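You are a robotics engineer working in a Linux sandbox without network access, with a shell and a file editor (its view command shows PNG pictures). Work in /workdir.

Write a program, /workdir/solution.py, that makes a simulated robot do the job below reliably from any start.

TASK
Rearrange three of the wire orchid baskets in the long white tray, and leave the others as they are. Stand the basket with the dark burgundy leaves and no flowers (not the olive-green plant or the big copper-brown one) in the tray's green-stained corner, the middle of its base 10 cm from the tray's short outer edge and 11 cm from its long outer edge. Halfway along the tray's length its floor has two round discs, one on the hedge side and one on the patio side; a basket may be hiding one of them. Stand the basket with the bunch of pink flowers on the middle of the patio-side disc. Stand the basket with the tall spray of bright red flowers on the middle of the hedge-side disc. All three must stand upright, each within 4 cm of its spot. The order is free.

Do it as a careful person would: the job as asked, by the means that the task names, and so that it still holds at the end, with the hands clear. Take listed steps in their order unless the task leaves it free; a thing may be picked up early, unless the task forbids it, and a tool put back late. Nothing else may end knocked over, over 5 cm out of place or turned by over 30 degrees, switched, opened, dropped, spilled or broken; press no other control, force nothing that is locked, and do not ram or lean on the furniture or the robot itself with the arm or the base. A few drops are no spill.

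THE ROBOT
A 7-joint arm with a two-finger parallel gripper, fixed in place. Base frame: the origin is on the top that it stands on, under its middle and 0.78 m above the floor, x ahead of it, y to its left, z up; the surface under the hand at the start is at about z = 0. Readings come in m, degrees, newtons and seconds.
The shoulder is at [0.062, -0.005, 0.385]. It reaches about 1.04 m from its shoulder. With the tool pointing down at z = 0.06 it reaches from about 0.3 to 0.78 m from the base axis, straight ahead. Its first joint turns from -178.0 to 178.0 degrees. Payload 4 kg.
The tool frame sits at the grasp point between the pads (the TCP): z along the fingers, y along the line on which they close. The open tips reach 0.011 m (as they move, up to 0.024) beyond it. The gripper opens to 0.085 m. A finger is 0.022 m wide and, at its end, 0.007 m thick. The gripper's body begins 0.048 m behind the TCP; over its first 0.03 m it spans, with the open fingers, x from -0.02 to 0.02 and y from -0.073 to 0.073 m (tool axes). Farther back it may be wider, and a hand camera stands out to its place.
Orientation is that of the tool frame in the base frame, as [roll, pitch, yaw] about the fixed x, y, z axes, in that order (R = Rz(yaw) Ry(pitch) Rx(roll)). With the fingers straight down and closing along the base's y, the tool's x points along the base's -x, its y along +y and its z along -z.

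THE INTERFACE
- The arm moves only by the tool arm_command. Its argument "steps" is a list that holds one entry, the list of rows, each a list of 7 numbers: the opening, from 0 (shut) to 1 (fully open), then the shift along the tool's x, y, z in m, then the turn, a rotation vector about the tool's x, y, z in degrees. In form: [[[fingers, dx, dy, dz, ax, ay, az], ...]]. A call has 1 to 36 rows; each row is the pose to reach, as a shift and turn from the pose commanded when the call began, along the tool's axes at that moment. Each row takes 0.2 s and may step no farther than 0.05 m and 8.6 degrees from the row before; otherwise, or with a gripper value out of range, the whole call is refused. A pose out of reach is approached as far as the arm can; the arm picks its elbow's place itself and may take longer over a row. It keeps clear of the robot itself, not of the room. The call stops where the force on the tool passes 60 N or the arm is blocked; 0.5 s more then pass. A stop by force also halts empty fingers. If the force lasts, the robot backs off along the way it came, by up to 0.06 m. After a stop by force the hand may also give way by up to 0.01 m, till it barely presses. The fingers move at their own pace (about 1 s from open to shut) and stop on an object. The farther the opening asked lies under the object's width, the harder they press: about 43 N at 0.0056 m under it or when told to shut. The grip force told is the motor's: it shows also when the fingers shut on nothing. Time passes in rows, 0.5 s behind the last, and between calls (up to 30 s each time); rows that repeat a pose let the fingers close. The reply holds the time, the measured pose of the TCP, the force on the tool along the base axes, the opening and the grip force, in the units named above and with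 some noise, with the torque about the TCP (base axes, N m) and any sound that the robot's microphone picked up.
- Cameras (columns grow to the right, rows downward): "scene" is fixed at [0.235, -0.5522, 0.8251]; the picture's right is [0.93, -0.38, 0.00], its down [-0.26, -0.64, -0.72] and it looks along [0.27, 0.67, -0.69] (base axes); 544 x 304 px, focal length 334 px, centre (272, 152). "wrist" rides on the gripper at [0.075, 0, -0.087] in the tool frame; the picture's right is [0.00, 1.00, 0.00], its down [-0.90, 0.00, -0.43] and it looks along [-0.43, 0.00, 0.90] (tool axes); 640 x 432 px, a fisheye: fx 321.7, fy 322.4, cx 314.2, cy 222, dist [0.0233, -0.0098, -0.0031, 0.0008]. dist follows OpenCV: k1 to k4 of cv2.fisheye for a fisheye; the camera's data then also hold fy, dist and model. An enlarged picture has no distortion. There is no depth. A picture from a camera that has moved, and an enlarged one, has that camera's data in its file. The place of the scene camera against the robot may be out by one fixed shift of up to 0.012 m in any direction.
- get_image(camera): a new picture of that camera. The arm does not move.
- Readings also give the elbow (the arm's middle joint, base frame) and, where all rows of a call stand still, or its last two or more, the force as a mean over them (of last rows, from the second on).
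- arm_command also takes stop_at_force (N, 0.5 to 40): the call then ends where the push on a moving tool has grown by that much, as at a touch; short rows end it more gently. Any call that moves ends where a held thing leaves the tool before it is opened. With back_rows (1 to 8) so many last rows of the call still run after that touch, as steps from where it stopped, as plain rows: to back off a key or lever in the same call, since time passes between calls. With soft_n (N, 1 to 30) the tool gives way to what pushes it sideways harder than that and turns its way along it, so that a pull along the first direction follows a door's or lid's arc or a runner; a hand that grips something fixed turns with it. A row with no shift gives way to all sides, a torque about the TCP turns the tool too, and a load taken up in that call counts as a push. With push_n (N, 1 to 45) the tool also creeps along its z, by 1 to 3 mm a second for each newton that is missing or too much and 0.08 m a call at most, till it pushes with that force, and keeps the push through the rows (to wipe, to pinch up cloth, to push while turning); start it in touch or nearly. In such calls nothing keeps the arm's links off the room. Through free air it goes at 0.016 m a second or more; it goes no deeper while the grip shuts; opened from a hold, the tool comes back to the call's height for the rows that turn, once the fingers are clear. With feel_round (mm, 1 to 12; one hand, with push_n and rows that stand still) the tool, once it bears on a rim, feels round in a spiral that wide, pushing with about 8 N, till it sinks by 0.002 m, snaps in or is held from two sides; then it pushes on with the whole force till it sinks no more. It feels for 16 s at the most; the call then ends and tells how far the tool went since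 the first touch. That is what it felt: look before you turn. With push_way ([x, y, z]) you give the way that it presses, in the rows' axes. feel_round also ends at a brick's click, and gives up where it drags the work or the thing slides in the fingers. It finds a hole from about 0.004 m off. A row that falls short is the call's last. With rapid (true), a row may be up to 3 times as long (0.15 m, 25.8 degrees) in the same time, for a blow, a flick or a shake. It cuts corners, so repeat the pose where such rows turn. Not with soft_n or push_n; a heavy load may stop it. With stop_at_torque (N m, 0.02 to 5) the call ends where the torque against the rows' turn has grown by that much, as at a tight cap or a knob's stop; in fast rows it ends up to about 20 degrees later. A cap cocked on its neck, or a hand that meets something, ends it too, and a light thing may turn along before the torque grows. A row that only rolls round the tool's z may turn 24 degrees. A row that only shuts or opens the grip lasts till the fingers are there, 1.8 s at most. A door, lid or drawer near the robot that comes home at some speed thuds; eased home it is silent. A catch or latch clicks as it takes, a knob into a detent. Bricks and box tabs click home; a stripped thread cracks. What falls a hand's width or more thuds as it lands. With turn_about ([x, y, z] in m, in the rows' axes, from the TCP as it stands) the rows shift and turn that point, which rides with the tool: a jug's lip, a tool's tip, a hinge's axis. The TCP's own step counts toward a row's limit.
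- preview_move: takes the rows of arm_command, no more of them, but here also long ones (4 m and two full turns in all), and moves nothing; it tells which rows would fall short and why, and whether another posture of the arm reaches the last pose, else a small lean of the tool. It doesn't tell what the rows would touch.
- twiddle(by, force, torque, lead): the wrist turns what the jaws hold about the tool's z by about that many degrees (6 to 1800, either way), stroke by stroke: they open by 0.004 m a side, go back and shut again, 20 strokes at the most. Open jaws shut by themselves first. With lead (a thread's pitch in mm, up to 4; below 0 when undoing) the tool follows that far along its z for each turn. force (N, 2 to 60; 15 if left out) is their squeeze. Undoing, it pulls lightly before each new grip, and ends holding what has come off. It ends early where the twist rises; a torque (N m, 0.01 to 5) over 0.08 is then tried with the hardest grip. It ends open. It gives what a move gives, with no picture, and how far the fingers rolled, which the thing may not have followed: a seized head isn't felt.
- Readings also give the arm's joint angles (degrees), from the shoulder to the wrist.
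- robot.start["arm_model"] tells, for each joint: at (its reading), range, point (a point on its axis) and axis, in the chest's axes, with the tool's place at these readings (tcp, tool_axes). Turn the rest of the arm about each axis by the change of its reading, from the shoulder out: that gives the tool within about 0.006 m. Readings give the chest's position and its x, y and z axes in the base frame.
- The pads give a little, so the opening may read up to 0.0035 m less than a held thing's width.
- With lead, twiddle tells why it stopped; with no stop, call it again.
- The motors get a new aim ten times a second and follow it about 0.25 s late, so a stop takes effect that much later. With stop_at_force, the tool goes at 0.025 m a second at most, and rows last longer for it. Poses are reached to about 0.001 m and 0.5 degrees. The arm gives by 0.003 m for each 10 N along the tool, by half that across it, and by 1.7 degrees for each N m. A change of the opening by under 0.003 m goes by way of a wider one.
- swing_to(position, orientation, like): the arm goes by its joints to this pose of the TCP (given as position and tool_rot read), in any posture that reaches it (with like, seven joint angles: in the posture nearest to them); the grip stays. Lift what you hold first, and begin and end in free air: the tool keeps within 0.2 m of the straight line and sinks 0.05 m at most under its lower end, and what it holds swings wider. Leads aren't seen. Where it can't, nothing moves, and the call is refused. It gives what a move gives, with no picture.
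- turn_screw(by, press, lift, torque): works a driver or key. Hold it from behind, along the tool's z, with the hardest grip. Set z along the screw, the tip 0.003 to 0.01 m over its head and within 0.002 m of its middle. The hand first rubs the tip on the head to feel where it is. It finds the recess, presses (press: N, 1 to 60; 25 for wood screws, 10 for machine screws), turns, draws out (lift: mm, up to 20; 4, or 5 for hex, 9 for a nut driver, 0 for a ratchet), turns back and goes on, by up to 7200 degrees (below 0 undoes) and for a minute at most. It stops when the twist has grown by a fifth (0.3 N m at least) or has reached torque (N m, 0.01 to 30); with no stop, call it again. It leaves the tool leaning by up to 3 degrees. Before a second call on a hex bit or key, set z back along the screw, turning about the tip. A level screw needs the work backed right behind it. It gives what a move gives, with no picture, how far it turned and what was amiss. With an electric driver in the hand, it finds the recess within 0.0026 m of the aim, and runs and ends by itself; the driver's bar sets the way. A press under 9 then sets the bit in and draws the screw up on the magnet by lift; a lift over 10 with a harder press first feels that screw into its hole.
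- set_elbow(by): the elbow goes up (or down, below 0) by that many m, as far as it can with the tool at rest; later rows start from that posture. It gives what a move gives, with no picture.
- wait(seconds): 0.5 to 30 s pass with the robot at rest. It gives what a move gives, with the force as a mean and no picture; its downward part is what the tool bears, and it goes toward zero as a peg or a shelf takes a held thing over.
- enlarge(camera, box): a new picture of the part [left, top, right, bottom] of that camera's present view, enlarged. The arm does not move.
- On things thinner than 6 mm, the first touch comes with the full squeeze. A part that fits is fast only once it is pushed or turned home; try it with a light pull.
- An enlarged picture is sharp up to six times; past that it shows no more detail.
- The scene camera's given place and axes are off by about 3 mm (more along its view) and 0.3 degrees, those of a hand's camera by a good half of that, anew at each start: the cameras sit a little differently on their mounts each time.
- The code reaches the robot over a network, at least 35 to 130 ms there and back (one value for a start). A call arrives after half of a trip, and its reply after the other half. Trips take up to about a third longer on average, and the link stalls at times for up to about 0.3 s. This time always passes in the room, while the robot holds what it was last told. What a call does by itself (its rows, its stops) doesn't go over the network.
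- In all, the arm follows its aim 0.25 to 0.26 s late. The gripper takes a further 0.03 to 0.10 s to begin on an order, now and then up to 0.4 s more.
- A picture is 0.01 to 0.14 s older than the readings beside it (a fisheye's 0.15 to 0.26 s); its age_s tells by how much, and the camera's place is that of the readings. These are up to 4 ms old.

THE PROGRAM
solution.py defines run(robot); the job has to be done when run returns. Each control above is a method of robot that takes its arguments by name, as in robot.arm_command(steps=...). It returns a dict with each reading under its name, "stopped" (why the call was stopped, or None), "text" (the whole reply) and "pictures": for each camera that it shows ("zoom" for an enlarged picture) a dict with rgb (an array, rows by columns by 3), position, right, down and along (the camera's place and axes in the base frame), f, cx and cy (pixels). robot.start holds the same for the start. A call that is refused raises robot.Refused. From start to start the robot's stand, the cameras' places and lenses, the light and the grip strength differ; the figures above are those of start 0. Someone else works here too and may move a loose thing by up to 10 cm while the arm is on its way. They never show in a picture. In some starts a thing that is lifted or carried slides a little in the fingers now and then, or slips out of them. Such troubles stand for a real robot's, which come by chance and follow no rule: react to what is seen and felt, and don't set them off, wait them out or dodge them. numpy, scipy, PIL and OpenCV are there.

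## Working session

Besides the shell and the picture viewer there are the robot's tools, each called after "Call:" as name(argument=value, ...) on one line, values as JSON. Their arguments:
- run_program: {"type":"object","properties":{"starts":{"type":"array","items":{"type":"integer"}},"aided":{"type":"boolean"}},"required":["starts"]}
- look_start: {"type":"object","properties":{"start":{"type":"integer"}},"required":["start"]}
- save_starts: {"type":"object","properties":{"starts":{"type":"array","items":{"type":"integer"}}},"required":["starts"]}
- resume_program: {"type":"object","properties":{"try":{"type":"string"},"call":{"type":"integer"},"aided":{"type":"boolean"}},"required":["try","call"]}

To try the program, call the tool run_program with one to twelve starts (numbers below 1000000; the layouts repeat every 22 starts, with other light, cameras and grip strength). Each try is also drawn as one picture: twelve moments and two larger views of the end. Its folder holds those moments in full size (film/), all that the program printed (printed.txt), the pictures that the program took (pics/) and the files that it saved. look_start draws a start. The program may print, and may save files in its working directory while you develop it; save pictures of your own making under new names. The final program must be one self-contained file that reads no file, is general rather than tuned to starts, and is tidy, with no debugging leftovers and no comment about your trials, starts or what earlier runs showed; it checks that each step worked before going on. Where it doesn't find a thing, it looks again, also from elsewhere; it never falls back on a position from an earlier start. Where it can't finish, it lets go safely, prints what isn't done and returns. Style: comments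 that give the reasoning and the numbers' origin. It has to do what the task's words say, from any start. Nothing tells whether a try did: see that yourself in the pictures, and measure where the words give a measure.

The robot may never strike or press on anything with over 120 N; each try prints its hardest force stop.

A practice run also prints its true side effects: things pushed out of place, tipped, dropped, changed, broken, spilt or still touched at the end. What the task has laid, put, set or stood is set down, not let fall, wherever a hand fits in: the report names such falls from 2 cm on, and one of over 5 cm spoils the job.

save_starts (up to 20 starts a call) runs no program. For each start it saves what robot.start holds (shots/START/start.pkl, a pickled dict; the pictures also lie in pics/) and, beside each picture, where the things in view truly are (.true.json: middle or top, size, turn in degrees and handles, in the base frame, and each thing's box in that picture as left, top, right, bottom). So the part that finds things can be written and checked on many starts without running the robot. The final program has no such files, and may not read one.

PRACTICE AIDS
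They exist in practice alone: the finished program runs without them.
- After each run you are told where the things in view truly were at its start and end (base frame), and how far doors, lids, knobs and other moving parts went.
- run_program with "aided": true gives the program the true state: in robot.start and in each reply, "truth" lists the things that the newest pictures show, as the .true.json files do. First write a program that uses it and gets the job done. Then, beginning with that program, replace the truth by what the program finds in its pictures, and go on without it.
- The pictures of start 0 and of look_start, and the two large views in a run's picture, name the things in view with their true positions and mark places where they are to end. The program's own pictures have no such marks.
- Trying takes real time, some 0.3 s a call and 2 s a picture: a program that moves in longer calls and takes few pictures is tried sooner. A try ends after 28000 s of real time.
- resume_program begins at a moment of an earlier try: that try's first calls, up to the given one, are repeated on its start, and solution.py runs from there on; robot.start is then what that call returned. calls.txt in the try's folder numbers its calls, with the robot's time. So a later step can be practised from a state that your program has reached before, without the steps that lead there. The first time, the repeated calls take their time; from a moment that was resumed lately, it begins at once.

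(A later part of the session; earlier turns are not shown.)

Call:
run_program(starts=[4101,15202,26303,37404,48505,159606,260707,371808,482909,593010,604111,715212])

```text
start 4101: the program ran to its end; ended at 411 s after 281 calls; force stops 0; side effects: none; picture: runs/024_start4101/film.png
truly, at the start (base frame, m): burgundy orchid basket middle [0.668, 0.163, 0.143], turned -102.0 degrees; green tray corner top [0.385, -0.11, 0.005], turned -135.0 degrees; red velvet basket middle [0.896, 0.111, 0.134], turned -127.0 degrees; middle back tray disc top [0.783, 0.045, 0.014], turned -135.0 degrees; rose skirt basket middle [0.806, 0.314, 0.134], turned -132.0 degrees; middle front tray disc top [0.668, 0.163, 0.014], turned -135.0 degrees; long orchid leaf middle [0.332, -0.321, 0.253], turned to -0.0 degrees (shut -60.0, open 70.0); long orchid leaf middle [0.335, -0.421, 0.291], turned to 0.0 degrees (shut -60.0, open 70.0); long orchid leaf middle [0.317, -0.323, 0.219], turned to -0.0 degrees (shut -60.0, open 70.0); long orchid leaf middle [0.285, -0.327, 0.223], turned to 0.0 degrees (shut -60.0, open 70.0); long orchid leaf middle [0.268, -0.391, 0.303], turned to -0.0 degrees (shut -60.0, open 70.0); long orchid leaf middle [0.253, -0.308, 0.269], turned to -0.0 degrees (shut -60.0, open 70.0); long orchid leaf middle [0.297, -0.433, 0.276], turned to 0.1 degrees (shut -60.0, open 70.0); long orchid leaf middle [0.268, -0.339, 0.22], turned to 0.0 degrees (shut -60.0, open 70.0); long orchid leaf middle [0.298, -0.343, 0.187], turned to 0.0 degrees (shut -60.0, open 70.0); long orchid leaf middle [0.308, -0.417, 0.205], turned to 0.1 degrees (shut -60.0, open 70.0)
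truly, at the end (base frame, m): burgundy orchid basket middle [0.378, -0.107, 0.134], turned -136.0 degrees; green tray corner top [0.385, -0.11, 0.005], turned -135.0 degrees; red velvet basket middle [0.782, 0.044, 0.143], turned -124.0 degrees; rose skirt basket middle [0.668, 0.164, 0.143], turned -133.0 degrees; middle front tray disc top [0.668, 0.163, 0.014], turned -135.0 degrees; red velvet label middle [0.791, 0.016, 0.158], turned to -4.5 degrees (shut -35.0, open 50.0); rose skirt label middle [0.662, 0.141, 0.159], turned to -0.9 degrees (shut -35.0, open 50.0); red velvet orchid middle [0.782, 0.056, 0.158], turned -123.0 degrees; rose skirt orchid middle [0.658, 0.187, 0.085], turned -133.0 degrees; plant tray middle [0.736, 0.121, 0.028], turned -135.0 degrees; golden fan label middle [0.903, 0.252, 0.15], turned to -0.0 degrees (shut -35.0, open 50.0)
truly, parts that move: long orchid leaf turns from -60 (shut) to 70 (open) degrees: -0 at the start, -0 to -0 on the way, -0 at the end; long orchid leaf turns from -60 (shut) to 70 (open) degrees: 0 at the start, 0 to 0 on the way, 0 at the end; long orchid leaf turns from -60 (shut) to 70 (open) degrees: -0 at the start, -0 to -0 on the way, -0 at the end; long orchid leaf turns from -60 (shut) to 70 (open) degrees: 0 at the start, 0 to 0 on the way, 0 at the end; long orchid leaf turns from -60 (shut) to 70 (open) degrees: -0 at the start, -0 to -0 on the way, -0 at the end; long orchid leaf turns from -60 (shut) to 70 (open) degrees: -0 at the start, -0 to -0 on the way, -0 at the end; long orchid leaf turns from -60 (shut) to 70 (open) degrees: 0.1 at the start, 0.1 to 0.1 on the way, 0.1 at the end; long orchid leaf turns from -60 (shut) to 70 (open) degrees: 0 at the start, 0 to 0 on the way, 0 at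 the end
Looking again: the basket slipped out of the pinch.
All three stand upright; from their spots: burgundy 4 mm, pink 2 mm, red 1 mm

start 15202: the program ran to its end; ended at 285 s after 202 calls; force stops 0; side effects: none; picture: runs/024_start15202/film.png
truly, at the start (base frame, m): burgundy orchid basket middle [0.668, 0.163, 0.143], turned -102.0 degrees; green tray corner top [0.385, -0.11, 0.005], turned -135.0 degrees; red velvet basket middle [0.896, 0.111, 0.134], turned -127.0 degrees; middle back tray disc top [0.783, 0.045, 0.014], turned -135.0 degrees; rose skirt basket middle [0.806, 0.314, 0.134], turned -132.0 degrees; middle front tray disc top [0.668, 0.163, 0.014], turned -135.0 degrees; dalmatian label middle [0.673, 0.193, 0.163], turned to -0.1 degrees (shut -35.0, open 50.0); burgundy orchid middle [0.65, 0.182, 0.103], turned -102.0 degrees; rose skirt label middle [0.8, 0.291, 0.15], turned to -0.0 degrees (shut -35.0, open 50.0)
truly, at the end (base frame, m): burgundy orchid basket middle [0.378, -0.109, 0.134], turned -137.0 degrees; red velvet basket middle [0.78, 0.045, 0.143], turned -127.0 degrees; rose skirt basket middle [0.67, 0.162, 0.143], turned -129.0 degrees; middle front tray disc top [0.668, 0.163, 0.014], turned -135.0 degrees; red velvet label middle [0.786, 0.012, 0.159], turned to -1.2 degrees (shut -35.0, open 50.0); rose skirt label middle [0.665, 0.139, 0.159], turned to -0.8 degrees (shut -35.0, open 50.0); red velvet orchid middle [0.781, 0.057, 0.158], turned -127.0 degrees; rose skirt orchid middle [0.658, 0.185, 0.085], turned -129.0 degrees; plant tray middle [0.736, 0.121, 0.028], turned -135.0 degrees; burgundy orchid middle [0.373, -0.084, 0.094], turned -137.0 degrees; golden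 fan label middle [0.903, 0.251, 0.15], turned to -0.1 degrees (shut -35.0, open 50.0)
truly, parts that move: dalmatian label turns from -35 (shut) to 50 (open) degrees: -0.1 at the start, -2 to -0.1 on the way, -2 at the end; rose skirt label turns from -35 (shut) to 50 (open) degrees: -0 at the start, -0.8 to -0 on the way, -0.8 at the end; long orchid leaf turns from -60 (shut) to 70 (open) degrees: -0 at the start, -0 to -0 on the way, -0 at the end; long orchid leaf turns from -60 (shut) to 70 (open) degrees: -0 at the start, -0 to -0 on the way, -0 at the end; long orchid leaf turns from -60 (shut) to 70 (open) degrees: 0 at the start, 0 to 0 on the way, 0 at the end; long orchid leaf turns from -60 (shut) to 70 (open) degrees: 0 at the start, 0 to 0 on the way, 0 at the end; long orchid leaf turns from -60 (shut) to 70 (open) degrees: -0 at the start, -0 to -0 on the way, -0 at the end; long orchid leaf turns from -60 (shut) to 70 (open) degrees: 0 at the start, 0 to 0 on the way, 0 at the end
All three stand upright; from their spots: burgundy 4 mm, pink 2 mm, red 3 mm

start 26303: the program ran to its end; ended at 304 s after 205 calls; force stops 0; side effects: none; picture: runs/024_start26303/film.png
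truly, at the start (base frame, m): burgundy orchid basket middle [0.598, 0.093, 0.143], turned -102.0 degrees; green tray corner top [0.315, -0.18, 0.005], turned -135.0 degrees; red velvet basket middle [0.825, 0.04, 0.134], turned -127.0 degrees; middle back tray disc top [0.713, -0.025, 0.014], turned -135.0 degrees; rose skirt basket middle [0.735, 0.243, 0.134], turned -132.0 degrees; middle front tray disc top [0.598, 0.093, 0.014], turned -135.0 degrees; dalmatian label middle [0.603, 0.122, 0.163], turned to -0.1 degrees (shut -35.0, open 50.0); burgundy orchid middle [0.579, 0.111, 0.103], turned -102.0 degrees; rose skirt label middle [0.729, 0.22, 0.15], turned to -0.0 degrees (shut -35.0, open 50.0); plant tray middle [0.666, 0.05, 0.028], turned -135.0 degrees; red velvet label middle [0.83, 0.007, 0.15], turned to -0.1 degrees (shut -35.0, open 50.0); golden fan label middle [0.832, 0.181, 0.15], turned to -0.0 degrees (shut -35.0, open 50.0); lava crumb middle [0.372, -0.224, 0.008], turned 75.0 degrees
truly, at the end (base frame, m): burgundy orchid basket middle [0.317, -0.187, 0.134], turned -141.0 degrees; green tray corner top [0.315, -0.18, 0.005], turned -135.0 degrees; red velvet basket middle [0.709, -0.025, 0.143], turned -125.0 degrees; rose skirt basket middle [0.597, 0.093, 0.143], turned -132.0 degrees; middle front tray disc top [0.598, 0.093, 0.014], turned -135.0 degrees; red velvet label middle [0.715, -0.057, 0.159], turned to -1.0 degrees (shut -35.0, open 50.0); rose skirt label middle [0.591, 0.071, 0.159], turned to -0.9 degrees (shut -35.0, open 50.0); red velvet orchid middle [0.709, -0.013, 0.158], turned -125.0 degrees; rose skirt orchid middle [0.586, 0.116, 0.085], turned -132.0 degrees; plant tray middle [0.666, 0.05, 0.028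], turned -135.0 degrees; burgundy orchid middle [0.313, -0.161, 0.094], turned -140.0 degrees; golden fan label middle [0.832, 0.181, 0.15], turned to -0.0 degrees (shut -35.0, open 50.0); long orchid leaf middle [0.262, -0.391, 0.253], turned to -0.0 degrees (shut -60.0, open 70.0)
truly, parts that move: dalmatian label turns from -35 (shut) to 50 (open) degrees: -0.1 at the start, -2.9 to -0.1 on the way, -2.9 at the end; rose skirt label turns from -35 (shut) to 50 (open) degrees: -0 at the start, -0.9 to -0 on the way, -0.9 at the end; red velvet label turns from -35 (shut) to 50 (open) degrees: -0.1 at the start, -1 to -0.1 on the way, -1 at the end; golden fan label turns from -35 (shut) to 50 (open) degrees: -0 at the start, -0 to -0 on the way, -0 at the end; long orchid leaf turns from -60 (shut) to 70 (open) degrees: -0 at the start, -0 to -0 on the way, -0 at the end; long orchid leaf turns from -60 (shut) to 70 (open) degrees: -0 at the start, -0 to -0 on the way, -0 at the end; long orchid leaf turns from -60 (shut) to 70 (open) degrees: -0 at the start, -0 to -0 on the way, -0 at the end; long orchid leaf turns from -60 (shut) to 70 (open) degrees: -0 at the start, -0 to -0 on the way, -0 at the end
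All three stand upright; from their spots: burgundy 10 mm, pink 2 mm, red 4 mm

start 37404: the program ran to its end; ended at 286 s after 202 calls; force stops 0; side effects: none; picture: runs/024_start37404/film.png
truly, at the start (base frame, m): burgundy orchid basket middle [0.598, 0.093, 0.143], turned -102.0 degrees; green tray corner top [0.315, -0.18, 0.005], turned -135.0 degrees; red velvet basket middle [0.825, 0.04, 0.134], turned -127.0 degrees; middle back tray disc top [0.713, -0.025, 0.014], turned -135.0 degrees; rose skirt basket middle [0.735, 0.243, 0.134], turned -132.0 degrees; middle front tray disc top [0.598, 0.093, 0.014], turned -135.0 degrees; dalmatian label middle [0.603, 0.122, 0.163], turned to -0.1 degrees (shut -35.0, open 50.0); burgundy orchid middle [0.579, 0.111, 0.103], turned -102.0 degrees; rose skirt label middle [0.729, 0.22, 0.15], turned to -0.0 degrees (shut -35.0, open 50.0); plant tray middle [0.666, 0.05, 0.028], turned -135.0 degrees
truly, at the end (base frame, m): burgundy orchid basket middle [0.309, -0.177, 0.134], turned -136.0 degrees; green tray corner top [0.315, -0.18, 0.005], turned -135.0 degrees; red velvet basket middle [0.71, -0.024, 0.143], turned -128.0 degrees; rose skirt basket middle [0.596, 0.091, 0.143], turned -132.0 degrees; middle front tray disc top [0.598, 0.093, 0.014], turned -135.0 degrees; red velvet label middle [0.715, -0.057, 0.159], turned to -0.6 degrees (shut -35.0, open 50.0); rose skirt label middle [0.59, 0.068, 0.158], turned to -1.0 degrees (shut -35.0, open 50.0); red velvet orchid middle [0.711, -0.012, 0.158], turned -128.0 degrees; rose skirt orchid middle [0.585, 0.114, 0.085], turned -132.0 degrees; plant tray middle [0.666, 0.05, 0.028], turned -135.0 degrees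; golden fan label middle [0.832, 0.181, 0.15], turned to -0.0 degrees (shut -35.0, open 50.0); burgundy orchid middle [0.303, -0.152, 0.094], turned -135.0 degrees
truly, parts that move: dalmatian label turns from -35 (shut) to 50 (open) degrees: -0.1 at the start, -2 to -0.1 on the way, -2 at the end; rose skirt label turns from -35 (shut) to 50 (open) degrees: -0 at the start, -1 to -0 on the way, -1 at the end; long orchid leaf turns from -60 (shut) to 70 (open) degrees: -0 at the start, -0 to -0 on the way, -0 at the end; long orchid leaf turns from -60 (shut) to 70 (open) degrees: -0 at the start, -0 to -0 on the way, -0 at the end; long orchid leaf turns from -60 (shut) to 70 (open) degrees: -0 at the start, -0 to -0 on the way, -0 at the end; long orchid leaf turns from -60 (shut) to 70 (open) degrees: -0 at the start, -0 to -0 on the way, -0 at the end; long orchid leaf turns from -60 (shut) to 70 (open) degrees: 0 at the start, 0 to 0 on the way, 0 at the end; long orchid leaf turns from -60 (shut) to 70 (open) degrees: 0 at the start, 0 to 0 on the way, 0 at the end
All three stand upright; from their spots: burgundy 1 mm, pink 4 mm, red 3 mm

start 48505: the program ran to its end; ended at 297 s after 202 calls; force stops 0; side effects: none; picture: runs/024_start48505/film.png
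truly, at the start (base frame, m): burgundy orchid basket middle [0.597, 0.093, 0.143], turned -102.0 degrees; green tray corner top [0.315, -0.18, 0.005], turned -135.0 degrees; red velvet basket middle [0.825, 0.041, 0.134], turned -127.0 degrees; middle back tray disc top [0.713, -0.025, 0.014], turned -135.0 degrees; rose skirt basket middle [0.735, 0.243, 0.134], turned -132.0 degrees; middle front tray disc top [0.597, 0.093, 0.014], turned -135.0 degrees; dalmatian label middle [0.603, 0.122, 0.163], turned to -0.1 degrees (shut -35.0, open 50.0); burgundy orchid middle [0.579, 0.111, 0.103], turned -102.0 degrees; red velvet label middle [0.83, 0.007, 0.15], turned to -0.1 degrees (shut -35.0, open 50.0); plant tray middle [0.666, 0.05, 0.028], turned -135.0 degrees; lava crumb middle [0.372, -0.224, 0.008], turned 75.0 degrees; rose skirt label middle [0.729, 0.22, 0.15], turned to -0.0 degrees (shut -35.0, open 50.0); long orchid leaf middle [0.262, -0.391, 0.253], turned to -0.0 degrees (shut -60.0, open 70.0); red velvet orchid middle [0.826, 0.052, 0.149], turned -127.0 degrees; golden fan label middle [0.832, 0.181, 0.15], turned to -0.0 degrees (shut -35.0, open 50.0)
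truly, at the end (base frame, m): burgundy orchid basket middle [0.309, -0.179, 0.134], turned -135.0 degrees; green tray corner top [0.315, -0.18, 0.005], turned -135.0 degrees; red velvet basket middle [0.707, -0.038, 0.143], turned -122.0 degrees; middle back tray disc top [0.713, -0.025, 0.014], turned -135.0 degrees; rose skirt basket middle [0.594, 0.089, 0.143], turned -130.0 degrees; middle front tray disc top [0.597, 0.093, 0.014], turned -135.0 degrees; red velvet label middle [0.716, -0.07, 0.159], turned to -1.0 degrees (shut -35.0, open 50.0); rose skirt label middle [0.589, 0.066, 0.159], turned to -0.7 degrees (shut -35.0, open 50.0); red velvet orchid middle [0.707, -0.025, 0.158], turned -122.0 degrees; rose skirt orchid middle [0.583, 0.112, 0.085], turned -130.0 degrees; plant tray middle [0.666, 0.05, 0.028], turned -135.0 degrees; burgundy orchid middle [0.304, -0.154, 0.094], turned -135.0 degrees; golden fan label middle [0.832, 0.181, 0.15], turned to -0.0 degrees (shut -35.0, open 50.0)
truly, parts that move: dalmatian label turns from -35 (shut) to 50 (open) degrees: -0.1 at the start, -2.1 to -0.1 on the way, -2.1 at the end; red velvet label turns from -35 (shut) to 50 (open) degrees: -0.1 at the start, -1 to -0.1 on the way, -1 at the end; rose skirt label turns from -35 (shut) to 50 (open) degrees: -0 at the start, -0.7 to -0 on the way, -0.7 at the end; long orchid leaf turns from -60 (shut) to 70 (open) degrees: -0 at the start, -0 to -0 on the way, -0 at the end; golden fan label turns from -35 (shut) to 50 (open) degrees: -0 at the start, -0 to -0 on the way, -0 at the end; long orchid leaf turns from -60 (shut) to 70 (open) degrees: -0 at the start, -0 to -0 on the way, -0 at the end; long orchid leaf turns from -60 (shut) to 70 (open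) degrees: -0 at the start, -0 to -0 on the way, -0 at the end; long orchid leaf turns from -60 (shut) to 70 (open) degrees: -0 at the start, -0 to -0 on the way, -0 at the end
All three stand upright; from their spots: burgundy 4 mm, pink 4 mm, red 12 mm

start 159606: the program ran to its end; ended at 305 s after 202 calls; force stops 0; side effects: none; picture: runs/024_start159606/film.png
truly, at the start (base frame, m): burgundy orchid basket middle [0.633, 0.128, 0.143], turned -102.0 degrees; green tray corner top [0.35, -0.145, 0.005], turned -135.0 degrees; red velvet basket middle [0.86, 0.076, 0.134], turned -127.0 degrees; middle back tray disc top [0.748, 0.01, 0.014], turned -135.0 degrees; rose skirt basket middle [0.771, 0.279, 0.134], turned -132.0 degrees; middle front tray disc top [0.633, 0.128, 0.014], turned -135.0 degrees; dalmatian label middle [0.638, 0.158, 0.163], turned to -0.1 degrees (shut -35.0, open 50.0); lava crumb middle [0.407, -0.189, 0.008], turned 75.0 degrees; long orchid leaf middle [0.297, -0.356, 0.253], turned to -0.0 degrees (shut -60.0, open 70.0); burgundy orchid middle [0.614, 0.146, 0.103], turned -102.0 degrees; long orchid leaf middle [0.281, -0.358, 0.219], turned to -0.0 degrees (shut -60.0, open 70.0); plant tray middle [0.701, 0.085, 0.028], turned -135.0 degrees; red velvet label middle [0.865, 0.042, 0.15], turned to -0.1 degrees (shut -35.0, open 50.0); long orchid leaf middle [0.25, -0.362, 0.223], turned to 0.0 degrees (shut -60.0, open 70.0); long orchid leaf middle [0.218, -0.344, 0.269], turned to -0.0 degrees (shut -60.0, open 70.0); long orchid leaf middle [0.263, -0.378, 0.187], turned to 0.0 degrees (shut -60.0, open 70.0)
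truly, at the end (base frame, m): burgundy orchid basket middle [0.343, -0.142, 0.134], turned -136.0 degrees; green tray corner top [0.35, -0.145, 0.005], turned -135.0 degrees; red velvet basket middle [0.749, 0.009, 0.143], turned -125.0 degrees; rose skirt basket middle [0.634, 0.13, 0.143], turned -132.0 degrees; middle front tray disc top [0.633, 0.128, 0.014], turned -135.0 degrees; red velvet label middle [0.755, -0.023, 0.159], turned to -1.1 degrees (shut -35.0, open 50.0); rose skirt label middle [0.628, 0.108, 0.159], turned to -0.8 degrees (shut -35.0, open 50.0); dalmatian label middle [0.363, -0.122, 0.153], turned to -2.0 degrees (shut -35.0, open 50.0); red velvet orchid middle [0.748, 0.021, 0.158], turned -125.0 degrees; rose skirt orchid middle [0.624, 0.153, 0.085], turned -132.0 degrees; plant tray middle [0.701, 0.085, 0.028], turned -135.0 degrees; golden fan label middle [0.868, 0.216, 0.15], turned to -0.0 degrees (shut -35.0, open 50.0); burgundy orchid middle [0.338, -0.117, 0.094], turned -135.0 degrees
truly, parts that move: dalmatian label turns from -35 (shut) to 50 (open) degrees: -0.1 at the start, -2 to -0.1 on the way, -2 at the end; long orchid leaf turns from -60 (shut) to 70 (open) degrees: -0 at the start, -0 to -0 on the way, -0 at the end; long orchid leaf turns from -60 (shut) to 70 (open) degrees: -0 at the start, -0 to -0 on the way, -0 at the end; red velvet label turns from -35 (shut) to 50 (open) degrees: -0.1 at the start, -1.1 to -0.1 on the way, -1.1 at the end; long orchid leaf turns from -60 (shut) to 70 (open) degrees: 0 at the start, 0 to 0 on the way, 0 at the end; long orchid leaf turns from -60 (shut) to 70 (open) degrees: -0 at the start, -0 to -0 on the way, -0 at the end; long orchid leaf turns from -60 (shut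) to 70 (open) degrees: 0 at the start, 0 to 0 on the way, 0 at the end; long orchid leaf turns from -60 (shut) to 70 (open) degrees: -0 at the start, -0 to -0 on the way, -0 at the end
All three stand upright; from their spots: burgundy 4 mm, pink 5 mm, red 2 mm

start 260707: the program ran to its end; ended at 300 s after 205 calls; force stops 0; side effects: none; picture: runs/024_start260707/film.png
truly, at the start (base frame, m): burgundy orchid basket middle [0.597, 0.093, 0.143], turned -102.0 degrees; green tray corner top [0.315, -0.18, 0.005], turned -135.0 degrees; red velvet basket middle [0.825, 0.041, 0.134], turned -127.0 degrees; middle back tray disc top [0.713, -0.025, 0.014], turned -135.0 degrees; rose skirt basket middle [0.735, 0.243, 0.134], turned -132.0 degrees; middle front tray disc top [0.597, 0.093, 0.014], turned -135.0 degrees; dalmatian label middle [0.603, 0.122, 0.163], turned to -0.1 degrees (shut -35.0, open 50.0); burgundy orchid middle [0.579, 0.111, 0.103], turned -102.0 degrees; lava crumb middle [0.372, -0.224, 0.008], turned 75.0 degrees; red velvet label middle [0.83, 0.007, 0.15], turned to -0.1 degrees (shut -35.0, open 50.0); plant tray middle [0.666, 0.05, 0.028], turned -135.0 degrees; long orchid leaf middle [0.246, -0.394, 0.219], turned to -0.0 degrees (shut -60.0, open 70.0); long orchid leaf middle [0.183, -0.379, 0.269], turned to -0.0 degrees (shut -60.0, open 70.0); long orchid leaf middle [0.227, -0.413, 0.187], turned to 0.0 degrees (shut -60.0, open 70.0); rose skirt label middle [0.729, 0.22, 0.15], turned to -0.0 degrees (shut -35.0, open 50.0)
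truly, at the end (base frame, m): burgundy orchid basket middle [0.306, -0.18, 0.134], turned -136.0 degrees; green tray corner top [0.315, -0.18, 0.005], turned -135.0 degrees; red velvet basket middle [0.712, -0.026, 0.143], turned -125.0 degrees; middle back tray disc top [0.713, -0.025, 0.014], turned -135.0 degrees; rose skirt basket middle [0.596, 0.091, 0.143], turned -133.0 degrees; red velvet label middle [0.718, -0.058, 0.159], turned to -0.9 degrees (shut -35.0, open 50.0); rose skirt label middle [0.59, 0.068, 0.158], turned to -1.0 degrees (shut -35.0, open 50.0); dalmatian label middle [0.325, -0.16, 0.153], turned to -2.0 degrees (shut -35.0, open 50.0); red velvet orchid middle [0.712, -0.014, 0.158], turned -125.0 degrees; rose skirt orchid middle [0.587, 0.114, 0.085], turned -133.0 degrees; plant tray middle [0.666, 0.05, 0.028], turned -135.0 degrees; golden fan label middle [0.832, 0.181, 0.15], turned to -0.0 degrees (shut -35.0, open 50.0); burgundy orchid middle [0.302, -0.155, 0.094], turned -136.0 degrees
truly, parts that move: dalmatian label turns from -35 (shut) to 50 (open) degrees: -0.1 at the start, -2 to -0.1 on the way, -2 at the end; red velvet label turns from -35 (shut) to 50 (open) degrees: -0.1 at the start, -0.9 to -0.1 on the way, -0.9 at the end; long orchid leaf turns from -60 (shut) to 70 (open) degrees: -0 at the start, -0 to -0 on the way, -0 at the end; long orchid leaf turns from -60 (shut) to 70 (open) degrees: -0 at the start, -0 to -0 on the way, -0 at the end; long orchid leaf turns from -60 (shut) to 70 (open) degrees: 0 at the start, 0 to 0 on the way, 0 at the end; rose skirt label turns from -35 (shut) to 50 (open) degrees: -0 at the start, -1 to -0 on the way, -1 at the end; long orchid leaf turns from -60 (shut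) to 70 (open) degrees: -0 at the start, -0 to -0 on the way, -0 at the end; long orchid leaf turns from -60 (shut) to 70 (open) degrees: -0 at the start, -0 to -0 on the way, -0 at the end
All three stand upright; from their spots: burgundy 4 mm, pink 1 mm, red 2 mm

start 371808: the program ran to its end; ended at 277 s after 202 calls; force stops 0; side effects: none; picture: runs/024_start371808/film.png
truly, at the start (base frame, m): burgundy orchid basket middle [0.633, 0.128, 0.143], turned -102.0 degrees; green tray corner top [0.35, -0.145, 0.005], turned -135.0 degrees; red velvet basket middle [0.86, 0.076, 0.134], turned -127.0 degrees; middle back tray disc top [0.748, 0.01, 0.014], turned -135.0 degrees; rose skirt basket middle [0.771, 0.279, 0.134], turned -132.0 degrees; middle front tray disc top [0.633, 0.128, 0.014], turned -135.0 degrees; long orchid leaf middle [0.297, -0.356, 0.253], turned to -0.0 degrees (shut -60.0, open 70.0); long orchid leaf middle [0.281, -0.358, 0.219], turned to -0.0 degrees (shut -60.0, open 70.0); long orchid leaf middle [0.25, -0.362, 0.223], turned to 0.0 degrees (shut -60.0, open 70.0); long orchid leaf middle [0.3, -0.457, 0.291], turned to 0.0 degrees (shut -60.0, open 70.0); long orchid leaf middle [0.263, -0.378, 0.187], turned to 0.0 degrees (shut -60.0, open 70.0); long orchid leaf middle [0.233, -0.374, 0.22], turned to 0.0 degrees (shut -60.0, open 70.0); lava crumb middle [0.407, -0.189, 0.008], turned 75.0 degrees; long orchid leaf middle [0.261, -0.468, 0.276], turned to 0.1 degrees (shut -60.0, open 70.0); long orchid leaf middle [0.272, -0.453, 0.205], turned to 0.1 degrees (shut -60.0, open 70.0); long orchid leaf middle [0.29, -0.477, 0.199], turned to 0.1 degrees (shut -60.0, open 70.0)
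truly, at the end (base frame, m): burgundy orchid basket middle [0.345, -0.143, 0.134], turned -136.0 degrees; green tray corner top [0.35, -0.145, 0.005], turned -135.0 degrees; red velvet basket middle [0.746, 0.009, 0.143], turned -127.0 degrees; middle back tray disc top [0.748, 0.01, 0.014], turned -135.0 degrees; rose skirt basket middle [0.63, 0.128, 0.143], turned -132.0 degrees; middle front tray disc top [0.633, 0.128, 0.014], turned -135.0 degrees; red velvet label middle [0.752, -0.024, 0.159], turned to -0.8 degrees (shut -35.0, open 50.0); rose skirt label middle [0.624, 0.105, 0.159], turned to -0.9 degrees (shut -35.0, open 50.0); dalmatian label middle [0.364, -0.123, 0.153], turned to -1.7 degrees (shut -35.0, open 50.0); red velvet orchid middle [0.747, 0.021, 0.158], turned -127.0 degrees; rose skirt orchid middle [0.62, 0.151, 0.085], turned -132.0 degrees; plant tray middle [0.701, 0.085, 0.028], turned -135.0 degrees; burgundy orchid middle [0.34, -0.118, 0.094], turned -136.0 degrees; golden fan label middle [0.868, 0.216, 0.15], turned to -0.0 degrees (shut -35.0, open 50.0); long orchid leaf middle [0.297, -0.356, 0.253], turned to -0.0 degrees (shut -60.0, open 70.0)
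truly, parts that move: long orchid leaf turns from -60 (shut) to 70 (open) degrees: -0 at the start, -0 to -0 on the way, -0 at the end; long orchid leaf turns from -60 (shut) to 70 (open) degrees: -0 at the start, -0 to -0 on the way, -0 at the end; long orchid leaf turns from -60 (shut) to 70 (open) degrees: 0 at the start, 0 to 0 on the way, 0 at the end; long orchid leaf turns from -60 (shut) to 70 (open) degrees: 0 at the start, 0 to 0 on the way, 0 at the end; long orchid leaf turns from -60 (shut) to 70 (open) degrees: 0 at the start, 0 to 0 on the way, 0 at the end; long orchid leaf turns from -60 (shut) to 70 (open) degrees: 0 at the start, 0 to 0 on the way, 0 at the end; long orchid leaf turns from -60 (shut) to 70 (open) degrees: 0.1 at the start, 0.1 to 0.1 on the way, 0.1 at the end; long orchid leaf turns from -60 (shut) to 70 (open) degrees: 0.1 at the start, 0.1 to 0.1 on the way, 0.1 at the end
All three stand upright; from their spots: burgundy 2 mm, pink 4 mm, red 4 mm

start 482909: the program ran to its end; ended at 291 s after 202 calls; force stops 0; side effects: none; picture: runs/024_start482909/film.png
truly, at the start (base frame, m): burgundy orchid basket middle [0.668, 0.163, 0.143], turned -102.0 degrees; green tray corner top [0.385, -0.11, 0.005], turned -135.0 degrees; red velvet basket middle [0.896, 0.111, 0.134], turned -127.0 degrees; middle back tray disc top [0.783, 0.045, 0.014], turned -135.0 degrees; rose skirt basket middle [0.806, 0.314, 0.134], turned -132.0 degrees; middle front tray disc top [0.668, 0.163, 0.014], turned -135.0 degrees; dalmatian label middle [0.673, 0.193, 0.163], turned to -0.1 degrees (shut -35.0, open 50.0); burgundy orchid middle [0.65, 0.182, 0.103], turned -102.0 degrees; rose skirt label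 middle [0.8, 0.291, 0.15], turned to -0.0 degrees (shut -35.0, open 50.0); rose skirt orchid middle [0.796, 0.337, 0.076], turned -132.0 degrees; plant tray middle [0.736, 0.121, 0.028], turned -135.0 degrees; golden fan label middle [0.903, 0.252, 0.15], turned to -0.0 degrees (shut -35.0, open 50.0)
truly, at the end (base frame, m): burgundy orchid basket middle [0.379, -0.109, 0.134], turned -136.0 degrees; green tray corner top [0.385, -0.11, 0.005], turned -135.0 degrees; red velvet basket middle [0.779, 0.039, 0.143], turned -124.0 degrees; middle back tray disc top [0.783, 0.045, 0.014], turned -135.0 degrees; rose skirt basket middle [0.671, 0.16, 0.143], turned -132.0 degrees; middle front tray disc top [0.668, 0.163, 0.014], turned -135.0 degrees; red velvet label middle [0.787, 0.009, 0.158], turned to -3.0 degrees (shut -35.0, open 50.0); rose skirt label middle [0.665, 0.138, 0.159], turned to -0.8 degrees (shut -35.0, open 50.0); dalmatian label middle [0.398, -0.089, 0.153], turned to -1.8 degrees (shut -35.0, open 50.0); red velvet orchid middle [0.779, 0.051, 0.158], turned -124.0 degrees; rose skirt orchid middle [0.661, 0.183, 0.085], turned -132.0 degrees; plant tray middle [0.736, 0.121, 0.028], turned -135.0 degrees; burgundy orchid middle [0.373, -0.084, 0.094], turned -136.0 degrees
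truly, parts that move: dalmatian label turns from -35 (shut) to 50 (open) degrees: -0.1 at the start, -1.8 to -0.1 on the way, -1.8 at the end; rose skirt label turns from -35 (shut) to 50 (open) degrees: -0 at the start, -0.8 to -0 on the way, -0.8 at the end; golden fan label turns from -35 (shut) to 50 (open) degrees: -0 at the start, -0 to -0 on the way, -0 at the end; long orchid leaf turns from -60 (shut) to 70 (open) degrees: -0 at the start, -0 to -0 on the way, -0 at the end; long orchid leaf turns from -60 (shut) to 70 (open) degrees: 0 at the start, 0 to 0 on the way, 0 at the end; long orchid leaf turns from -60 (shut) to 70 (open) degrees: 0 at the start, 0 to 0 on the way, 0 at the end; long orchid leaf turns from -60 (shut) to 70 (open) degrees: 0 at the start, 0 to 0 on the way, 0 at the end; long orchid leaf turns from -60 (shut) to 70 (open) degrees: -0 at the start, -0 to -0 on the way, -0 at the end
All three stand upright; from their spots: burgundy 3 mm, pink 4 mm, red 6 mm

start 593010: the program ran to its end; ended at 280 s after 202 calls; force stops 0; side effects: none; picture: runs/024_start593010/film.png
truly, at the start (base frame, m): burgundy orchid basket middle [0.668, 0.163, 0.143], turned -102.0 degrees; green tray corner top [0.385, -0.11, 0.005], turned -135.0 degrees; red velvet basket middle [0.896, 0.111, 0.134], turned -127.0 degrees; middle back tray disc top [0.783, 0.045, 0.014], turned -135.0 degrees; rose skirt basket middle [0.806, 0.314, 0.134], turned -132.0 degrees; middle front tray disc top [0.668, 0.163, 0.014], turned -135.0 degrees; dalmatian label middle [0.673, 0.193, 0.163], turned to -0.1 degrees (shut -35.0, open 50.0); burgundy orchid middle [0.65, 0.182, 0.103], turned -102.0 degrees; plant tray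 middle [0.736, 0.121, 0.028], turned -135.0 degrees; lava crumb middle [0.443, -0.153, 0.008], turned 75.0 degrees; red velvet label middle [0.901, 0.078, 0.15], turned to -0.1 degrees (shut -35.0, open 50.0); rose skirt label middle [0.8, 0.291, 0.15], turned to -0.0 degrees (shut -35.0, open 50.0); long orchid leaf middle [0.332, -0.321, 0.253], turned to -0.0 degrees (shut -60.0, open 70.0); red velvet orchid middle [0.896, 0.123, 0.149], turned -127.0 degrees; golden fan label middle [0.903, 0.252, 0.15], turned to -0.0 degrees (shut -35.0, open 50.0); long orchid leaf middle [0.253, -0.308, 0.269], turned to -0.0 degrees (shut -60.0, open 70.0)
truly, at the end (base frame, m): burgundy orchid basket middle [0.379, -0.109, 0.134], turned -136.0 degrees; red velvet basket middle [0.781, 0.043, 0.143], turned -123.0 degrees; middle back tray disc top [0.783, 0.045, 0.014], turned -135.0 degrees; rose skirt basket middle [0.668, 0.162, 0.143], turned -132.0 degrees; middle front tray disc top [0.668, 0.163, 0.014], turned -135.0 degrees; red velvet label middle [0.789, 0.012, 0.159], turned to -1.6 degrees (shut -35.0, open 50.0); rose skirt label middle [0.662, 0.139, 0.159], turned to -0.7 degrees (shut -35.0, open 50.0); dalmatian label middle [0.398, -0.089, 0.153], turned to -1.9 degrees (shut -35.0, open 50.0); red velvet orchid middle [0.78, 0.055, 0.158], turned -123.0 degrees; rose skirt orchid middle [0.658, 0.185, 0.085], turned -132.0 degrees; plant tray middle [0.736, 0.121, 0.028], turned -135.0 degrees; golden fan label middle [0.903, 0.252, 0.15], turned to -0.0 degrees (shut -35.0, open 50.0); burgundy orchid middle [0.374, -0.083, 0.094], turned -136.0 degrees; long orchid leaf middle [0.332, -0.321, 0.253], turned to -0.0 degrees (shut -60.0, open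 70.0)
truly, parts that move: dalmatian label turns from -35 (shut) to 50 (open) degrees: -0.1 at the start, -1.9 to -0.1 on the way, -1.9 at the end; red velvet label turns from -35 (shut) to 50 (open) degrees: -0.1 at the start, -1.6 to -0.1 on the way, -1.6 at the end; rose skirt label turns from -35 (shut) to 50 (open) degrees: -0 at the start, -0.7 to -0 on the way, -0.7 at the end; long orchid leaf turns from -60 (shut) to 70 (open) degrees: -0 at the start, -0 to -0 on the way, -0 at the end; golden fan label turns from -35 (shut) to 50 (open) degrees: -0 at the start, -0 to -0 on the way, -0 at the end; long orchid leaf turns from -60 (shut) to 70 (open) degrees: -0 at the start, -0 to -0 on the way, -0 at the end; long orchid leaf turns from -60 (shut) to 70 (open) degrees: -0 at the start, -0 to -0 on the way, -0 at the end; long orchid leaf turns from -60 (shut) to 70 (open) degrees: 0 at the start, 0 to 0 on the way, 0 at the end
All three stand upright; from their spots: burgundy 2 mm, pink 2 mm, red 3 mm

start 604111: the program ran to its end; ended at 470 s after 312 calls; force stops 0; side effects: none; picture: runs/024_start604111/film.png
truly, at the start (base frame, m): burgundy orchid basket middle [0.597, 0.093, 0.143], turned -102.0 degrees; green tray corner top [0.315, -0.18, 0.005], turned -135.0 degrees; red velvet basket middle [0.825, 0.041, 0.134], turned -127.0 degrees; rose skirt basket middle [0.735, 0.243, 0.134], turned -132.0 degrees; middle front tray disc top [0.597, 0.093, 0.014], turned -135.0 degrees; long orchid leaf middle [0.262, -0.391, 0.253], turned to -0.0 degrees (shut -60.0, open 70.0); long orchid leaf middle [0.246, -0.394, 0.219], turned to -0.0 degrees (shut -60.0, open 70.0); long orchid leaf middle [0.215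, -0.397, 0.223], turned to 0.0 degrees (shut -60.0, open 70.0); long orchid leaf middle [0.227, -0.413, 0.187], turned to 0.0 degrees (shut -60.0, open 70.0); long orchid leaf middle [0.264, -0.492, 0.291], turned to 0.0 degrees (shut -60.0, open 70.0); lava crumb middle [0.372, -0.224, 0.008], turned 75.0 degrees; long orchid leaf middle [0.197, -0.462, 0.303], turned to -0.0 degrees (shut -60.0, open 70.0); long orchid leaf middle [0.237, -0.488, 0.205], turned to 0.1 degrees (shut -60.0, open 70.0); long orchid leaf middle [0.226, -0.504, 0.276], turned to 0.1 degrees (shut -60.0, open 70.0); long orchid leaf middle [0.255, -0.512, 0.199], turned to 0.1 degrees (shut -60.0, open 70.0); long orchid leaf middle [0.238, -0.531, 0.249], turned to 0.1 degrees (shut -60.0, open 70.0)
truly, at the end (base frame, m): burgundy orchid basket middle [0.309, -0.18, 0.134], turned -136.0 degrees; green tray corner top [0.315, -0.18, 0.005], turned -135.0 degrees; red velvet basket middle [0.712, -0.032, 0.143], turned -124.0 degrees; middle back tray disc top [0.713, -0.025, 0.014], turned -135.0 degrees; rose skirt basket middle [0.597, 0.09, 0.143], turned -134.0 degrees; red velvet label middle [0.719, -0.064, 0.159], turned to -1.1 degrees (shut -35.0, open 50.0); rose skirt label middle [0.592, 0.075, 0.157], turned to -6.8 degrees (shut -35.0, open 50.0); dalmatian label middle [0.328, -0.16, 0.153], turned to -2.2 degrees (shut -35.0, open 50.0); red velvet orchid middle [0.712, -0.02, 0.158], turned -124.0 degrees; rose skirt orchid middle [0.587, 0.114, 0.085], turned -134.0 degrees; plant tray middle [0.666, 0.05, 0.028], turned -135.0 degrees; burgundy orchid middle [0.304, -0.155, 0.094], turned -136.0 degrees; golden fan label middle [0.832, 0.181, 0.15], turned to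 -0.0 degrees (shut -35.0, open 50.0); long orchid leaf middle [0.262, -0.391, 0.253], turned to -0.0 degrees (shut -60.0, open 70.0)
truly, parts that move: long orchid leaf turns from -60 (shut) to 70 (open) degrees: -0 at the start, -0 to -0 on the way, -0 at the end; long orchid leaf turns from -60 (shut) to 70 (open) degrees: -0 at the start, -0 to -0 on the way, -0 at the end; long orchid leaf turns from -60 (shut) to 70 (open) degrees: 0 at the start, 0 to 0 on the way, 0 at the end; long orchid leaf turns from -60 (shut) to 70 (open) degrees: 0 at the start, 0 to 0 on the way, 0 at the end; long orchid leaf turns from -60 (shut) to 70 (open) degrees: 0 at the start, 0 to 0 on the way, 0 at the end; long orchid leaf turns from -60 (shut) to 70 (open) degrees: -0 at the start, -0 to -0 on the way, -0 at the end; long orchid leaf turns from -60 (shut) to 70 (open) degrees: 0.1 at the start, 0.1 to 0.1 on the way, 0.1 at the end; long orchid leaf turns from -60 (shut) to 70 (open) degrees: 0.1 at the start, 0.1 to 0.1 on the way, 0.1 at the end
Looking again: the basket slipped out of the pinch.
Looking again: the basket does not hang freely.
Looking again: the fingers did not shut on the bow's tips.
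All three stand upright; from their spots: burgundy 2 mm, pink 0 mm, red 5 mm

start 715212: the program ran to its end; ended at 350 s after 246 calls; force stops 0; side effects: none; picture: runs/024_start715212/film.png
truly, at the start (base frame, m): burgundy orchid basket middle [0.633, 0.128, 0.143], turned -102.0 degrees; green tray corner top [0.35, -0.145, 0.005], turned -135.0 degrees; red velvet basket middle [0.86, 0.076, 0.134], turned -127.0 degrees; middle back tray disc top [0.748, 0.01, 0.014], turned -135.0 degrees; rose skirt basket middle [0.771, 0.279, 0.134], turned -132.0 degrees; middle front tray disc top [0.633, 0.128, 0.014], turned -135.0 degrees; dalmatian label middle [0.638, 0.158, 0.163], turned to -0.1 degrees (shut -35.0, open 50.0); long orchid leaf middle [0.297, -0.356, 0.253], turned to -0.0 degrees (shut -60.0, open 70.0); lava crumb middle [0.407, -0.189, 0.008], turned 75.0 degrees; burgundy orchid middle [0.614, 0.146, 0.103], turned -102.0 degrees; long orchid leaf middle [0.281, -0.358, 0.219], turned to -0.0 degrees (shut -60.0, open 70.0); red velvet label middle [0.865, 0.042, 0.15], turned to -0.1 degrees (shut -35.0, open 50.0); plant tray middle [0.701, 0.085, 0.028], turned -135.0 degrees; long orchid leaf middle [0.218, -0.344, 0.269], turned to -0.0 degrees (shut -60.0, open 70.0); long orchid leaf middle [0.25, -0.362, 0.223], turned to 0.0 degrees (shut -60.0, open 70.0); long orchid leaf middle [0.263, -0.378, 0.187], turned to 0.0 degrees (shut -60.0, open 70.0)
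truly, at the end (base frame, m): burgundy orchid basket middle [0.345, -0.141, 0.134], turned -139.0 degrees; green tray corner top [0.35, -0.145, 0.005], turned -135.0 degrees; red velvet basket middle [0.75, 0.011, 0.143], turned -124.0 degrees; rose skirt basket middle [0.633, 0.128, 0.143], turned -132.0 degrees; middle front tray disc top [0.633, 0.128, 0.014], turned -135.0 degrees; red velvet label middle [0.757, -0.022, 0.159], turned to -0.8 degrees (shut -35.0, open 50.0); rose skirt label middle [0.628, 0.105, 0.159], turned to -0.7 degrees (shut -35.0, open 50.0); dalmatian label middle [0.365, -0.123, 0.153], turned to -2.3 degrees (shut -35.0, open 50.0); red velvet orchid middle [0.75, 0.023, 0.158], turned -123.0 degrees; rose skirt orchid middle [0.623, 0.151, 0.085], turned -132.0 degrees; plant tray middle [0.701, 0.085, 0.028], turned -135.0 degrees; golden fan label middle [0.868, 0.216, 0.15], turned to -0.0 degrees (shut -35.0, open 50.0); burgundy orchid middle [0.341, -0.116, 0.094], turned -137.0 degrees
truly, parts that move: dalmatian label turns from -35 (shut) to 50 (open) degrees: -0.1 at the start, -3.6 to -0.1 on the way, -2.3 at the end; long orchid leaf turns from -60 (shut) to 70 (open) degrees: -0 at the start, -0 to -0 on the way, -0 at the end; long orchid leaf turns from -60 (shut) to 70 (open) degrees: -0 at the start, -0 to -0 on the way, -0 at the end; red velvet label turns from -35 (shut) to 50 (open) degrees: -0.1 at the start, -0.8 to -0.1 on the way, -0.8 at the end; long orchid leaf turns from -60 (shut) to 70 (open) degrees: -0 at the start, -0 to -0 on the way, -0 at the end; long orchid leaf turns from -60 (shut) to 70 (open) degrees: 0 at the start, 0 to 0 on the way, 0 at the end; long orchid leaf turns from -60 (shut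) to 70 (open) degrees: 0 at the start, 0 to 0 on the way, 0 at the end; long orchid leaf turns from -60 (shut) to 70 (open) degrees: 0 at the start, 0 to 0 on the way, 0 at the end
All three stand upright; from their spots: burgundy 2 mm, pink 3 mm, red 2 mm
```

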